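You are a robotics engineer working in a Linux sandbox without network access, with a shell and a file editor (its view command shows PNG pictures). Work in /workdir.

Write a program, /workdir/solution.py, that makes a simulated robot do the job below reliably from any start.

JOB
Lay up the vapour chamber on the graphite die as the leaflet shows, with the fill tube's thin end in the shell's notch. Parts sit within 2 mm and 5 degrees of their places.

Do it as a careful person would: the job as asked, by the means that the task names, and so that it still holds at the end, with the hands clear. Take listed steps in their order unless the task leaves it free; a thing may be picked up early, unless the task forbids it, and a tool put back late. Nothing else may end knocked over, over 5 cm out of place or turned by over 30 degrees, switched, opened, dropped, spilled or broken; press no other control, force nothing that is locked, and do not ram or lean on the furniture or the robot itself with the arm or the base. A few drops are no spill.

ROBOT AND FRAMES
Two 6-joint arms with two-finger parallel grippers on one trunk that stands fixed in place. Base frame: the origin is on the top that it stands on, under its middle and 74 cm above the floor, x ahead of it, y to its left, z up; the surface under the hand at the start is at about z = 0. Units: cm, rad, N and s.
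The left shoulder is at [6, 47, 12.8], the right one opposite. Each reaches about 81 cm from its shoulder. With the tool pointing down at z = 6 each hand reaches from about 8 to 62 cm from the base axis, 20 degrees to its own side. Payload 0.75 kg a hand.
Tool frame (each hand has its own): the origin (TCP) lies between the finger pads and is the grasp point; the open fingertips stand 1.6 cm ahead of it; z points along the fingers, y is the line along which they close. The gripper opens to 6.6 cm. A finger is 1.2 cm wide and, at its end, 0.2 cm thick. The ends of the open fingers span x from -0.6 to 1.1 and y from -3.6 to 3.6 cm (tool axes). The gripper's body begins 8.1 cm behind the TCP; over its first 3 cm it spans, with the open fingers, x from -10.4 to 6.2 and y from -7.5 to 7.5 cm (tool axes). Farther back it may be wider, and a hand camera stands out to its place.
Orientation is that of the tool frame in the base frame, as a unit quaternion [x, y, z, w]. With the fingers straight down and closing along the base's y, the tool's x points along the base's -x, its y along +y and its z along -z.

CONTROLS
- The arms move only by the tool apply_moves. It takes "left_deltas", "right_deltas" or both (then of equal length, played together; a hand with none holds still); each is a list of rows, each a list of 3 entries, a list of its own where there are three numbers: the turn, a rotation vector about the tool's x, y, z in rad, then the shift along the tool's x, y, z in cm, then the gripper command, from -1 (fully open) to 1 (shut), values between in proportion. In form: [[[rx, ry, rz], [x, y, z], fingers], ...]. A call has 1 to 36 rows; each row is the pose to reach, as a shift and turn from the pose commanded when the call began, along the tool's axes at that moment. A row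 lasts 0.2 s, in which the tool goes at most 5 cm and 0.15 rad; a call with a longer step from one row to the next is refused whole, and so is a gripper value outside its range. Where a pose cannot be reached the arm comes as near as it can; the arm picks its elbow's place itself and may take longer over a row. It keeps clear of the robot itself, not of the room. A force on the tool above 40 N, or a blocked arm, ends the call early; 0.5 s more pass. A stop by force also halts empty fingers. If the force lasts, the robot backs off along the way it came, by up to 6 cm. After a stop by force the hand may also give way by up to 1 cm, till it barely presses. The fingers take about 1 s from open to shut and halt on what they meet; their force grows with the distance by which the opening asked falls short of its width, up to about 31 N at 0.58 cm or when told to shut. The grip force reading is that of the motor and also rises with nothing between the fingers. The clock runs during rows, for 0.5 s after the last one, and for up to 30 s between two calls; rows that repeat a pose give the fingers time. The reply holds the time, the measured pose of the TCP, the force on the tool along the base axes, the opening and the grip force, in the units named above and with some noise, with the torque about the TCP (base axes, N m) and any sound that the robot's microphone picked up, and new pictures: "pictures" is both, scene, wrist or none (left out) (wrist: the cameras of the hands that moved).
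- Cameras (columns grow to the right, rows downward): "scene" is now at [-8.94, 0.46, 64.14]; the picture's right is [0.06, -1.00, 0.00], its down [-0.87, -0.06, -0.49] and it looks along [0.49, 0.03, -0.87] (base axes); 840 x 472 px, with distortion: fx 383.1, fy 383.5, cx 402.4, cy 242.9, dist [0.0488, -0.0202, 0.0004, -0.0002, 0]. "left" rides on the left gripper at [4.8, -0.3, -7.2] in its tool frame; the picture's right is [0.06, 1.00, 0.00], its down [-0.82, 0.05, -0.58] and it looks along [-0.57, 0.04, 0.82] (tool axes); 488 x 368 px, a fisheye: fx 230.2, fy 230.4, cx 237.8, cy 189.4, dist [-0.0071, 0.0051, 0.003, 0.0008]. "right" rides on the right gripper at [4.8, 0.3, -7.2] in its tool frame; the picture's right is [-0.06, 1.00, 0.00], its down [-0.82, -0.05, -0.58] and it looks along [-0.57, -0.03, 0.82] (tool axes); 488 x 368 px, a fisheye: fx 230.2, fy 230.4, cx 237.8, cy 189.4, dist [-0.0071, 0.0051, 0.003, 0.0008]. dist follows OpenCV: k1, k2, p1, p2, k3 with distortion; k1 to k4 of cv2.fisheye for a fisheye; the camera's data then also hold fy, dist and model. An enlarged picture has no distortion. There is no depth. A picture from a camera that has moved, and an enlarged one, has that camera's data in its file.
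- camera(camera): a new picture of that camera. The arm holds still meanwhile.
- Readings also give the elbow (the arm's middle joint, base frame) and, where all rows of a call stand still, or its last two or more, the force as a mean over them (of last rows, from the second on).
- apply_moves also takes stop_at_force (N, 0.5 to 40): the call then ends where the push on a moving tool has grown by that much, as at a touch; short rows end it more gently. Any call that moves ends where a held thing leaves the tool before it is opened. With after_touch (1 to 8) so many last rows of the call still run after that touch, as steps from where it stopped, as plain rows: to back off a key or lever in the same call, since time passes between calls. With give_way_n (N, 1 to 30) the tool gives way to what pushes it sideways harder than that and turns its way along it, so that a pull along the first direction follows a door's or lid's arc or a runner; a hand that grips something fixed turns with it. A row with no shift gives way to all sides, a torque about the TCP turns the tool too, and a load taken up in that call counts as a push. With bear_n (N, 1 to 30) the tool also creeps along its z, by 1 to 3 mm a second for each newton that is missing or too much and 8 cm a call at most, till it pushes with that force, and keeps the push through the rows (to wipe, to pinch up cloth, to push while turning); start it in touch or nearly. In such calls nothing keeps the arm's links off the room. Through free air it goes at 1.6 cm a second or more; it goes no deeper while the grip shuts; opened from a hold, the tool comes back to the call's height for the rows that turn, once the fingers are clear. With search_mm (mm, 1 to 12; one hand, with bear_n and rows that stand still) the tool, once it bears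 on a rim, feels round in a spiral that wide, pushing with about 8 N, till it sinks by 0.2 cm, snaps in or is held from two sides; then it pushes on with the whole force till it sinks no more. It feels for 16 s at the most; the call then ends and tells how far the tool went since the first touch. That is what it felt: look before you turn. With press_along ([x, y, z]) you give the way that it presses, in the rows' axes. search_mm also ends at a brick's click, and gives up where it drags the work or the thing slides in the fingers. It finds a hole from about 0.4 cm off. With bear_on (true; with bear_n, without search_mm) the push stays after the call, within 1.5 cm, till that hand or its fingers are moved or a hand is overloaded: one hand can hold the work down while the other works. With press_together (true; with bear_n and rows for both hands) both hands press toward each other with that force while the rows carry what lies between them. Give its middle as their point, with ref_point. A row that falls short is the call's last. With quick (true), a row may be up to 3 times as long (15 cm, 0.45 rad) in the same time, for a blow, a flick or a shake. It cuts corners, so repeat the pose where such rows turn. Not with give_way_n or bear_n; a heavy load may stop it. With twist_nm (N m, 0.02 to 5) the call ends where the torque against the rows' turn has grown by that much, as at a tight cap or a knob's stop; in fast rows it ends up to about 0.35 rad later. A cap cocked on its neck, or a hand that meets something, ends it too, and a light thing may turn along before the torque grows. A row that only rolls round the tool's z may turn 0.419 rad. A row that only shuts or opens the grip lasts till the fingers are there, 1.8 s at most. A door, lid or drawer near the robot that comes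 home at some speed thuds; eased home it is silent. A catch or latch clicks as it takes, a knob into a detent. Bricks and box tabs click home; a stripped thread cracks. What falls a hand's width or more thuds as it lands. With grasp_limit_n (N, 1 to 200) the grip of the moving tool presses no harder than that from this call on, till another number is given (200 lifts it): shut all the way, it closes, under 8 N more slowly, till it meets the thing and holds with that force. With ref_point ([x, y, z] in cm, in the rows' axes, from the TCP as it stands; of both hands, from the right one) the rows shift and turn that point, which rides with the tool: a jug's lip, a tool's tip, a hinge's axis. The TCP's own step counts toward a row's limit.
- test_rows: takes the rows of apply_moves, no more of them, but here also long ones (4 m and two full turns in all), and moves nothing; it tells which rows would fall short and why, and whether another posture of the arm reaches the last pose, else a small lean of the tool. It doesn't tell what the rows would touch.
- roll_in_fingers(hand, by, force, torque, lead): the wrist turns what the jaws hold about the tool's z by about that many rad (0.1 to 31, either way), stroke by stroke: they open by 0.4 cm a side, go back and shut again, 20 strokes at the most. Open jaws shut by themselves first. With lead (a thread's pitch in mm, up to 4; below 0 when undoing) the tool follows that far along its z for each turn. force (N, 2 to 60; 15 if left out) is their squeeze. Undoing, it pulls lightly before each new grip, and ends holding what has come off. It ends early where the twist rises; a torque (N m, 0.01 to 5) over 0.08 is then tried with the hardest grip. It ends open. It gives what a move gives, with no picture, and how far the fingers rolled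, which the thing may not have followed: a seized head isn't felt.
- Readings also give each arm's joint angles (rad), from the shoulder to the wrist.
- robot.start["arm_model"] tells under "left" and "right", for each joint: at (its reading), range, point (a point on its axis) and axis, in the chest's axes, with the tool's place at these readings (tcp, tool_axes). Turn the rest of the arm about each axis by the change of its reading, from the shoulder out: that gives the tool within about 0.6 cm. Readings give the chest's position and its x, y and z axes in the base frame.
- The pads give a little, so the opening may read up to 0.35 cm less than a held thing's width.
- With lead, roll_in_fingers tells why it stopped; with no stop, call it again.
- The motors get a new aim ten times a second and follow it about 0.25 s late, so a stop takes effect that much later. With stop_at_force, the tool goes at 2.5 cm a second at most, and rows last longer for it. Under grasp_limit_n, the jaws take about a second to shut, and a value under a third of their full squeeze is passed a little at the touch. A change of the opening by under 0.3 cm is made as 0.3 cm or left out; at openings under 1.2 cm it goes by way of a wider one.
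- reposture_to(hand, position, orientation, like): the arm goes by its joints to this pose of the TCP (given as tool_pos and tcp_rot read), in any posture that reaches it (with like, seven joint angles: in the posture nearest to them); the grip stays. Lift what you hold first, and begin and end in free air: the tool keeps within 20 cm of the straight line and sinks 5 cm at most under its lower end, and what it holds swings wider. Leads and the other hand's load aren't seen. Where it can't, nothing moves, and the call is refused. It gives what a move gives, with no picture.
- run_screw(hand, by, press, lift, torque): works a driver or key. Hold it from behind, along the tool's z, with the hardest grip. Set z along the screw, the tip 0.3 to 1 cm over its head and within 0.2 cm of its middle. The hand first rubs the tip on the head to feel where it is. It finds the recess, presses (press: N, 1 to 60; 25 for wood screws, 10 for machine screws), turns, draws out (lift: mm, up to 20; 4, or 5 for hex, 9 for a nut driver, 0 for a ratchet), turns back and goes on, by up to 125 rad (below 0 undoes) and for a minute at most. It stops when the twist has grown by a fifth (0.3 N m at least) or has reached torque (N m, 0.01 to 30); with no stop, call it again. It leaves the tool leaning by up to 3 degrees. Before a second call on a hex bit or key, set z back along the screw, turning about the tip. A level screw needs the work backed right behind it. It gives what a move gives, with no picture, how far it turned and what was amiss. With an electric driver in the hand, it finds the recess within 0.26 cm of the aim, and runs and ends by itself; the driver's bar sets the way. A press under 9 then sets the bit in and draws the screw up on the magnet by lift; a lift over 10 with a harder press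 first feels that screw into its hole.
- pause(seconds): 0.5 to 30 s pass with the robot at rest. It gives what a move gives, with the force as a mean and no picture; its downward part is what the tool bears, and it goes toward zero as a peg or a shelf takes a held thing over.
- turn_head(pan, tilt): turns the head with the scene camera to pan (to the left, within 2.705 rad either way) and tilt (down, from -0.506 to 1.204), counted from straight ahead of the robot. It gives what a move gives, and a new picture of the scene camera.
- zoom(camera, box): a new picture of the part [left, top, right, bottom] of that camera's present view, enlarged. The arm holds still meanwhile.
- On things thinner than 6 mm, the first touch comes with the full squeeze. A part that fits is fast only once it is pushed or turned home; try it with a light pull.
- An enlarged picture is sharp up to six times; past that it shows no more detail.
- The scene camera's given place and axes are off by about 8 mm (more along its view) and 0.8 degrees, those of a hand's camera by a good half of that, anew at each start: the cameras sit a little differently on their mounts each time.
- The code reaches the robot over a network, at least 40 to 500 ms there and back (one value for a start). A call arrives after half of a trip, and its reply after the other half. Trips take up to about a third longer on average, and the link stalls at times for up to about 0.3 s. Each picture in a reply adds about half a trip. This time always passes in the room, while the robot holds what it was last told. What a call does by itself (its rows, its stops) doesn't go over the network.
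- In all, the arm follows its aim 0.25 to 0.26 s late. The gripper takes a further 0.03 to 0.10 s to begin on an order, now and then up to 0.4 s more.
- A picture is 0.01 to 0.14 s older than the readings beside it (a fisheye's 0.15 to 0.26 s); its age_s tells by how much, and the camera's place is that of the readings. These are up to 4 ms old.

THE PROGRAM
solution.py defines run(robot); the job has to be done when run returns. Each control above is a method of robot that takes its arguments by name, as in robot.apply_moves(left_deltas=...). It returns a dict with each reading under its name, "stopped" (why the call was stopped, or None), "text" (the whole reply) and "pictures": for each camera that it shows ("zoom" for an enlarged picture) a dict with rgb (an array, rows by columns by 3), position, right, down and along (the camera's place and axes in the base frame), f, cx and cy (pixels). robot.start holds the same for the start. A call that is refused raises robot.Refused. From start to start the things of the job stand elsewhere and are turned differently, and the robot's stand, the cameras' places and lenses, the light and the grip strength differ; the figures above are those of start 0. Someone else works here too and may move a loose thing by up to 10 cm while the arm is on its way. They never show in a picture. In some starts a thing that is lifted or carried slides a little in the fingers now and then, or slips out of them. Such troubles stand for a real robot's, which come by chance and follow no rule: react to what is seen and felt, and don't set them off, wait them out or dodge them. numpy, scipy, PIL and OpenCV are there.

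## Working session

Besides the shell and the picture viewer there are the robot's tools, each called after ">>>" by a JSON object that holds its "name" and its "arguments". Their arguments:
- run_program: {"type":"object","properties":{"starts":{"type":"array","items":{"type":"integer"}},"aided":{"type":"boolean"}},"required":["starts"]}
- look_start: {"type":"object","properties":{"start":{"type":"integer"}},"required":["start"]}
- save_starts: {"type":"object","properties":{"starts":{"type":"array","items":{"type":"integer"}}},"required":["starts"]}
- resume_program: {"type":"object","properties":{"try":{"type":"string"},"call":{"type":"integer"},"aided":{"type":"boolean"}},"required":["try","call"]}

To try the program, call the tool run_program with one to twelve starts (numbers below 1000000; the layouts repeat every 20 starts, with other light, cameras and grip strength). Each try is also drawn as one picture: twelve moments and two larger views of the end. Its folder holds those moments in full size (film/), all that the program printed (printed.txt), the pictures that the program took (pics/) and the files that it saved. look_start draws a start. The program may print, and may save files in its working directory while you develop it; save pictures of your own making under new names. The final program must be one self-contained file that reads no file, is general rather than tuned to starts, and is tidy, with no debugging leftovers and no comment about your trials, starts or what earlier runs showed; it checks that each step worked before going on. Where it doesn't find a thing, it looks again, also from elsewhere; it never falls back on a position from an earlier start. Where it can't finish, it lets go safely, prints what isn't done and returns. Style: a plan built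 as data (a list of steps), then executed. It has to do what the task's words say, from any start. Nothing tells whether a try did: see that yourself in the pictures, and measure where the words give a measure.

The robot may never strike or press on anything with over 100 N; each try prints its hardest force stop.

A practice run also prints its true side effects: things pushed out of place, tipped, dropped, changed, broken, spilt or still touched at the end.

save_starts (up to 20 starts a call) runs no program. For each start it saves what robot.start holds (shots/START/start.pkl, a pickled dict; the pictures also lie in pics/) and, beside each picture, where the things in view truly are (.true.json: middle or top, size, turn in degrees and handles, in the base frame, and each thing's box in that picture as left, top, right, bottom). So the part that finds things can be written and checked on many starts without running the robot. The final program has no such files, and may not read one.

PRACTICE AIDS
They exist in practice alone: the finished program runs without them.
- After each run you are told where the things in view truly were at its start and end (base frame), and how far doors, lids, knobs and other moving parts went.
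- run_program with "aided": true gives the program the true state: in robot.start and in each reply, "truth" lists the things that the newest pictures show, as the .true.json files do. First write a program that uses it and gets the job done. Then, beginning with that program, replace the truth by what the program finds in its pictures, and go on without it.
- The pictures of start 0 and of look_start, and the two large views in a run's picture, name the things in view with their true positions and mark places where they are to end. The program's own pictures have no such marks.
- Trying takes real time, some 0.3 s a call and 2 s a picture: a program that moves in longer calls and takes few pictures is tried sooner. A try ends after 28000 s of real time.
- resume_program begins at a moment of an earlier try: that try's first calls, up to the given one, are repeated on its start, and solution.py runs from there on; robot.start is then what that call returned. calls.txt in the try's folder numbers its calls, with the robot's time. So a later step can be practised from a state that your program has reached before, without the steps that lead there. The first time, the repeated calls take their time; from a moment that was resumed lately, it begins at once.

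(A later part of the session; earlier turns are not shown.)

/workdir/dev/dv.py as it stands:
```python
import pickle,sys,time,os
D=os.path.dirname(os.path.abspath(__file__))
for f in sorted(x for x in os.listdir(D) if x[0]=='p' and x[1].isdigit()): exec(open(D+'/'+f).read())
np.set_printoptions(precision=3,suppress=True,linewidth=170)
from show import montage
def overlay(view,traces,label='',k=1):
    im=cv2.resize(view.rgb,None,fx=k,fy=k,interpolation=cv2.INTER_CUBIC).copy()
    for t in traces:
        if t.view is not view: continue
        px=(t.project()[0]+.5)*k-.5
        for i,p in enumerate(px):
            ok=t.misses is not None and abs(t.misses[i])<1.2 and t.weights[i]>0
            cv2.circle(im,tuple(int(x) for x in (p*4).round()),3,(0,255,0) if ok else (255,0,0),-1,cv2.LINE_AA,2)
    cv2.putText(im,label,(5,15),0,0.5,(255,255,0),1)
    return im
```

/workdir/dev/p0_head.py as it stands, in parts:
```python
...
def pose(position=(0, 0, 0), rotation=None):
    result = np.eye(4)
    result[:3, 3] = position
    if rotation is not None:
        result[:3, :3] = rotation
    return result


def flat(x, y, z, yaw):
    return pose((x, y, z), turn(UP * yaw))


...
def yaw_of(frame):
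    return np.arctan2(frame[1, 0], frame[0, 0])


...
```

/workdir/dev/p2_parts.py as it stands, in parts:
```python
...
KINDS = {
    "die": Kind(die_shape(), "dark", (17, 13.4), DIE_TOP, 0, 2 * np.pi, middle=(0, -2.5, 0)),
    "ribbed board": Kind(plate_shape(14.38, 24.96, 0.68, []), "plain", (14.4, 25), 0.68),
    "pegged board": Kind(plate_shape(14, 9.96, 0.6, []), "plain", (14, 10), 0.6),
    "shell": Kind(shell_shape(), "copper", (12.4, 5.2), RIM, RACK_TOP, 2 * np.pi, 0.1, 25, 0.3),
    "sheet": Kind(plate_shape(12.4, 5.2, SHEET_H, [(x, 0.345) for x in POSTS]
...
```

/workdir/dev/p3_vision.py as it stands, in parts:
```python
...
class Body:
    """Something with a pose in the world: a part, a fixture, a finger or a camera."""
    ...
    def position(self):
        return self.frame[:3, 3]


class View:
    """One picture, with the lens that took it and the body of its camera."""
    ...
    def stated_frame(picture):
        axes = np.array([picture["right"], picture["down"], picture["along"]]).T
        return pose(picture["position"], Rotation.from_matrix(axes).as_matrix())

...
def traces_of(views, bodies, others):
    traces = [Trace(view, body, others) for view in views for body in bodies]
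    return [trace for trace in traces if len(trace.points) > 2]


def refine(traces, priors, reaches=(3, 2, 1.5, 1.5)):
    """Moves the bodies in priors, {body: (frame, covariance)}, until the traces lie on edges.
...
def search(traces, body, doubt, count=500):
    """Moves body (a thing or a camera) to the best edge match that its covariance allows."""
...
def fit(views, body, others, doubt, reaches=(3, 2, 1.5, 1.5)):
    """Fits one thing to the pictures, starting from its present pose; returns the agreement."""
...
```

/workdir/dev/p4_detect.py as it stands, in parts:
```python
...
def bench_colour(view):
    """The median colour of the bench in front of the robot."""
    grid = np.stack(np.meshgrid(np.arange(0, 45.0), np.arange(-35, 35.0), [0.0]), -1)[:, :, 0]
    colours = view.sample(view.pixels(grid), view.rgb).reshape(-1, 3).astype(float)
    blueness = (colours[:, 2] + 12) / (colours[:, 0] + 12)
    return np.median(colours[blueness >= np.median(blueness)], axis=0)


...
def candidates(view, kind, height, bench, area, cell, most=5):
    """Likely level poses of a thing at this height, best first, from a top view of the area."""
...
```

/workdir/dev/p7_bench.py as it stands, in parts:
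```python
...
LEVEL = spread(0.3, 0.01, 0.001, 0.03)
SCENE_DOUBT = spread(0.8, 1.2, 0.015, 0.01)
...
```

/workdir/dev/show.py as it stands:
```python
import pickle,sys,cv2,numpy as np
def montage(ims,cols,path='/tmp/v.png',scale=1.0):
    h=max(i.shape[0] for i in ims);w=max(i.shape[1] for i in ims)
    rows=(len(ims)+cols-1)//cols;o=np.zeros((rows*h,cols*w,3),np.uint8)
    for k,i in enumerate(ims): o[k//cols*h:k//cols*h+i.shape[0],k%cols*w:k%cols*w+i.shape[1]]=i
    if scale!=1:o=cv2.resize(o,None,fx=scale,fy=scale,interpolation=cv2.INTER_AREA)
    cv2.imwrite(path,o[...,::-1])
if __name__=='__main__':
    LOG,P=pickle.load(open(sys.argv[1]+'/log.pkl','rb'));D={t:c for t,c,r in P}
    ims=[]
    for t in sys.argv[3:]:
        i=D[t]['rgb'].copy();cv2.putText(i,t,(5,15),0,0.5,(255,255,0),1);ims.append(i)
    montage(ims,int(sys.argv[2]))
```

View /tmp/v.png

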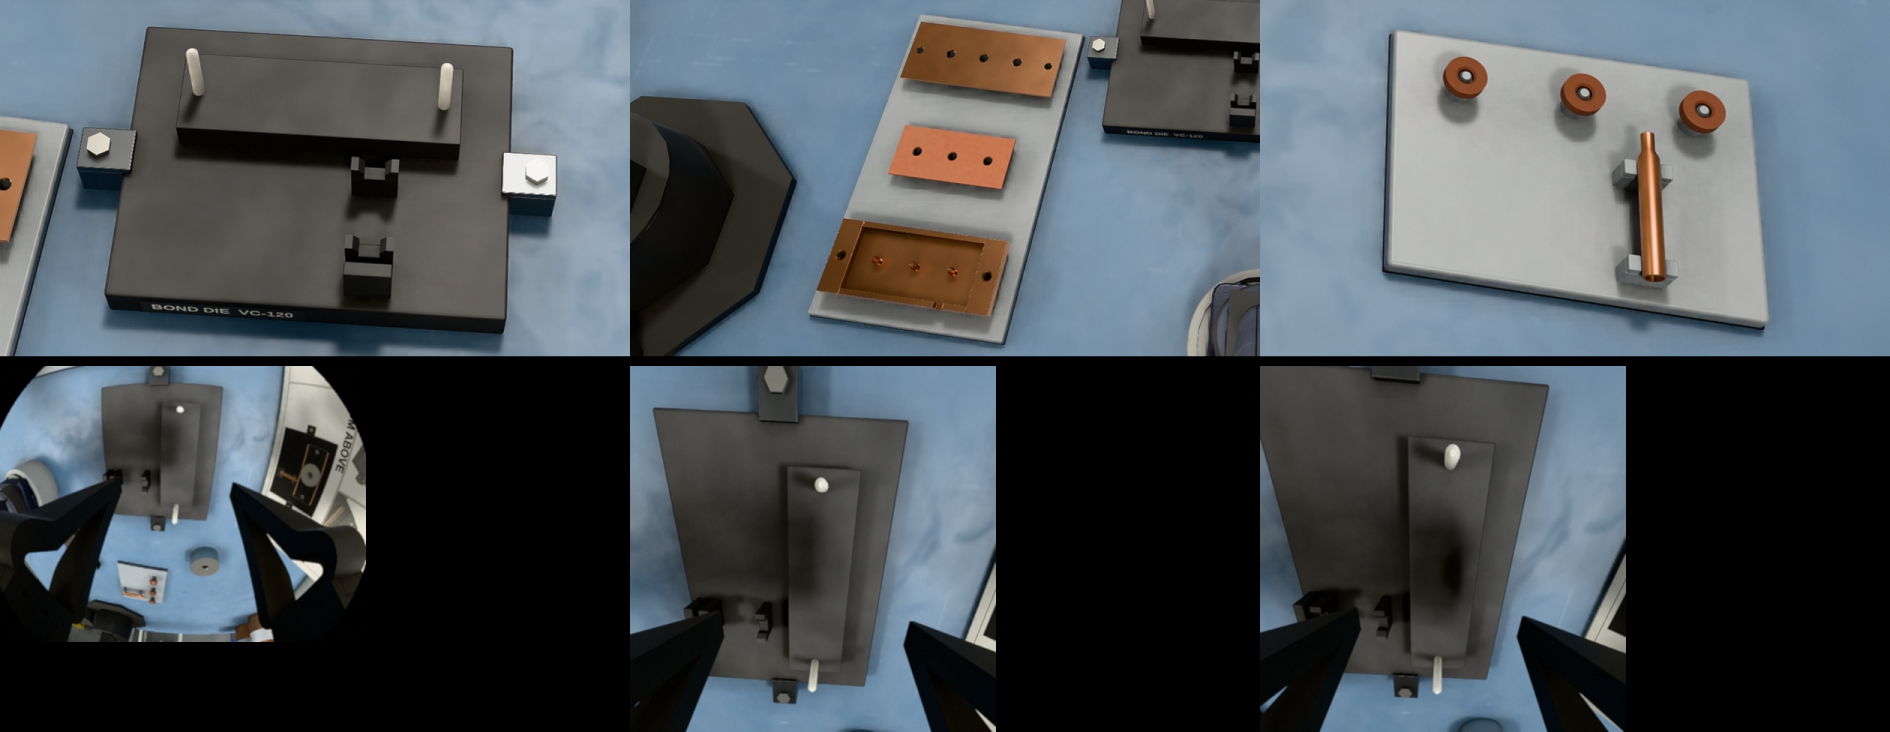

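```bash
cd /workdir/dev; export OMP_NUM_THREADS=1 OPENBLAS_NUM_THREADS=1; cat > lay.py <<'E'
from dv import *
import json
N={'shell':'milled shell','wick':'holed wick','ring':'sintered ring','tube':'fill tube','sheet':'closing sheet','block':'pressure block','weight':'ring weight','ribbed board':'ribbed board','pegged board':'pegged board'}
def truth_frame(t,name):
    z=t['foot_top_z'][0] if name!='tube' else t['centre'][2]
    return flat(t['centre'][0],t['centre'][1],z,np.radians(t['yaw']))
if __name__=='__main__':
  L={}
  for s in range(20):
    d=pickle.load(open(f'../shots/{s}/start.pkl','rb'));T=json.load(open(f'../shots/{s}/pics/000_scene.true.json'))['things']
    c=d['pictures']['scene'];eye=Body('c',None,View.stated_frame(c));v=View(c,eye);b=bench_colour(v)
    things=[Body(n,KINDS[n].shape,truth_frame(t,n)) for n in N for t in T if t['name']==N[n]]
    f0=eye.frame;search(traces_of([v],things,things),eye,SCENE_DOUBT*2);refine(traces_of([v],things,things),{eye:(f0,SCENE_DOUBT)})
    k=KINDS['die'];sc,fr=candidates(v,k,0,b,((-12,66),(-56,56)),0.2)[0]
    B=[Body('die',k.shape,fr@flat(0,0,0,y)@pose(-k.middle)) for y in(0,np.pi)];A=[fit([v],x,things,LEVEL) for x in B];die=B[int(np.argmax(A))]
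    L[s]=dict(die=die.frame,things=[(t.name,t.frame) for t in things],eye=eye.frame,other=[t for t in T if t['name'] not in N.values()])
    print(s,'die',die.position.round(1),round(np.degrees(yaw_of(die.frame))),np.round(A,2),'L',d['left_tool_pos'],'R',d['right_tool_pos'],[(t['name'][:6],t['centre'][:2],t['yaw']) for t in L[s]['other']],[(t.name,t.position[:2].round().tolist()) for t in things if t.name in('weight','pegged board')])
  pickle.dump(L,open('lay.pkl','wb'))
E
python lay.py; python - <<'E'
import pickle
d=pickle.load(open('/workdir/shots/0/start.pkl','rb'));print(d['arm_model']['left']);print({k:v for k,v in d['pictures']['left'].items() if k!='rgb'})
E
```

```text
0 die [25.1  5.   0. ] -90 [0.45 0.65] L [34.01, 9.21, 23.5] R [31.38, -16.14, 23.67] [('lay-up', [46.6, 16.0], -91.0), ('mesh r', [53.0, -42.0], -80.0), ('mesh r', [51.5, -51.5], -105.0)] [('weight', [30.0, -12.0]), ('pegged board', [18.0, -23.0])]
1 die [35.1  5.   0. ] -90 [0.44 0.63] L [31.5, 16.13, 23.65] R [32.79, -12.8, 23.63] [('lay-up', [56.5, 11.2], -92.0)] [('weight', [22.0, -32.0]), ('pegged board', [19.0, -10.0])]
2 die [30.1  0.   0. ] -90 [0.46 0.65] L [33.54, 10.83, 23.58] R [30.19, -18.41, 29.73] [('lay-up', [53.2, 7.5], -89.0)] [('weight', [39.0, -12.0]), ('pegged board', [15.0, -22.0])]
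3 die [30.1 10.1  0. ] -90 [0.46 0.69] L [28.92, 30.36, 34.05] R [28.77, -0.47, 23.47] [('lay-up', [53.9, 10.0], -90.0)] [('weight', [38.0, 2.0]), ('pegged board', [10.0, -10.0])]
4 die [40.1 -0.   0. ] -90 [0.48 0.68] L [33.21, 12.09, 23.59] R [31.66, -15.57, 23.62] [('lay-up', [61.2, 3.6], -88.0)] [('weight', [57.0, -28.0]), ('pegged board', [18.0, -11.0])]
5 die [30.1 -0.   0. ] -90 [0.46 0.67] L [34.04, 9.26, 23.57] R [32.31, -14.17, 23.7] [('lay-up', [52.1, -2.3], -89.0), ('mesh r', [58.0, -47.0], -80.0)] [('weight', [9.0, -4.0]), ('pegged board', [21.0, -28.0])]
6 die [25.1  0.1  0. ] -90 [0.46 0.68] L [35.05, 22.73, 23.7] R [32.52, -13.76, 27.02] [('lay-up', [48.9, 0.0], -90.0), ('shell ', [49.5, 50.0], -86.0), ('mesh r', [53.0, -47.0], -80.0)] [('weight', [32.0, -7.0]), ('pegged board', [6.0, -22.0])]
7 die [25.1 -5.   0. ] -90 [0.43 0.66] L [28.66, 2.59, 23.54] R [32.52, -38.5, 26.61] [('lay-up', [48.9, -5.0], -90.0), ('mesh r', [53.0, -52.0], -80.0), ('mesh r', [51.5, -61.5], -105.0)] [('weight', [34.0, -7.0]), ('pegged board', [9.0, -26.0])]
8 die [30.1 -0.   0. ] -90 [0.46 0.66] L [32.83, 12.92, 23.6] R [32.9, -12.5, 23.59] [('lay-up', [53.4, -0.9], -88.0)] [('weight', [31.0, -13.0]), ('pegged board', [14.0, -26.0])]
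9 die [40.2 10.   0. ] -90 [0.47 0.66] L [31.54, 27.56, 26.93] R [28.68, -2.4, 26.28] [('lay-up', [59.5, 13.3], -97.0)] [('weight', [26.0, -27.0]), ('pegged board', [21.0, -4.0])]
10 die [30.1  0.1  0. ] -90 [0.48 0.65] L [32.59, 13.79, 27.02] R [30.5, -17.81, 23.71] [('lay-up', [52.2, -3.1], -90.0), ('mesh r', [58.0, -47.0], -80.0)] [('weight', [36.0, -25.0]), ('pegged board', [17.0, -21.0])]
11 die [20.  0.  0.] -90 [0.45 0.66] L [33.76, 10.21, 23.56] R [30.83, -17.1, 23.64] [('lay-up', [40.7, -1.1], -94.0), ('mesh r', [48.0, -47.0], -80.0), ('shell ', [44.5, 50.0], -86.0)] [('weight', [25.0, -16.0]), ('pegged board', [13.0, -22.0])]
12 die [25.1 -5.   0. ] -90 [0.47 0.66] L [30.79, 17.4, 23.73] R [31.27, -16.34, 27.43] [('lay-up', [47.3, -13.1], -87.0), ('shell ', [49.5, 45.0], -86.0)] [('weight', [10.0, 5.0]), ('pegged board', [10.0, -25.0])]
13 die [30.1  0.   0. ] -90 [0.44 0.63] L [30.74, 17.51, 23.75] R [33.51, -10.98, 26.3] [('lay-up', [54.2, 0.0], -90.0), ('shell ', [54.5, 50.0], -86.0)] [('weight', [38.0, -7.0]), ('pegged board', [12.0, -15.0])]
14 die [30.1  0.   0. ] -90 [0.45 0.69] L [34.34, 23.83, 23.72] R [34.2, -8.4, 23.56] [('lay-up', [53.2, -3.1], -92.0), ('shell ', [54.5, 50.0], -86.0)] [('weight', [37.0, 8.0]), ('pegged board', [17.0, -21.0])]
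15 die [30.1  0.   0. ] -90 [0.47 0.68] L [34.85, 5.52, 23.47] R [30.73, -17.45, 23.71] [('lay-up', [51.3, -0.9], -92.0), ('mesh r', [58.0, -47.0], -80.0)] [('weight', [42.0, -28.0]), ('pegged board', [18.0, -19.0])]
16 die [40.1  0.1  0. ] -90 [0.47 0.68] L [32.21, 14.51, 23.66] R [31.94, -14.97, 26.65] [('lay-up', [63.7, -1.6], -92.0)] [('weight', [47.0, 14.0]), ('pegged board', [44.0, -20.0])]
17 die [ 30.1 -10.    0. ] -90 [0.43 0.66] L [28.68, 2.63, 23.49] R [31.11, -28.01, 32.82] [('lay-up', [54.2, -5.1], -88.0)] [('weight', [35.0, -32.0]), ('pegged board', [16.0, -26.0])]
18 die [25.1 -5.   0. ] -90 [0.46 0.64] L [31.33, 16.34, 23.67] R [32.6, -13.35, 23.65] [('lay-up', [48.8, -7.1], -90.0), ('shell ', [49.5, 45.0], -86.0)] [('weight', [34.0, 8.0]), ('pegged board', [13.0, -22.0])]
19 die [35.1 -5.   0. ] -90 [0.44 0.65] L [33.17, 11.94, 23.54] R [31.56, -15.69, 23.67] [('lay-up', [58.9, -5.0], -90.0)] [('weight', [43.0, 3.0]), ('pegged board', [18.0, -25.0])]
{'at': [0.93235, 0.43808, 0.0, 0.93044, 0.00209, 1.79717, 0.92572], 'range': [[-3.05433, 3.05433], [-1.81514, 1.22173], [0.0, 0.0], [0.03491, 3.10669], [-3.05433, 3.05433], [-1.8326, 2.19911], [-3.05433, 3.05433]], 'point': [[6.0, 47.0, -4.8], [6.0, 47.0, 0.0], [6.0, 47.0, 0.0], [16.8, 32.45, 24.64], [28.47, 16.72, 28.66], [34.31, 8.85, 30.67], [34.14, 9.04, 20.2]], 'axis': [[0.0, 0.0, -1.0], [0.8031, 0.5959, 0.0], [0.0, 0.0, 0.0], [0.8031, 0.5959, 0.0], [-0.5837, 0.7867, -0.2009], [0.8033, 0.5955, -0.0021], [0.0161, -0.0181, 0.9997]], 'slides': [False, False, False, False, False, False, False], 'tcp': [34.0, 9.21, 10.7], 'tool_axes': [[-0.9999, 0.0062, 0.0154], [0.0065, 0.9998, 0.018], [-0.0153, 0.0181, -0.9997]]}
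{'position': array([29.39,  8.81, 30.72]), 'right': array([-0.0533,  0.9984,  0.0187]), 'down': array([0.8263, 0.0336, 0.5622]), 'along': array([ 0.5607,  0.0454, -0.8267]), 'f': 230.2, 'cx': 237.8, 'cy': 189.4, 'fy': 230.4, 'dist': array([-0.0071,  0.0051,  0.003 ,  0.0008]), 'model': 'fisheye', 'age_s': 0.168}
```

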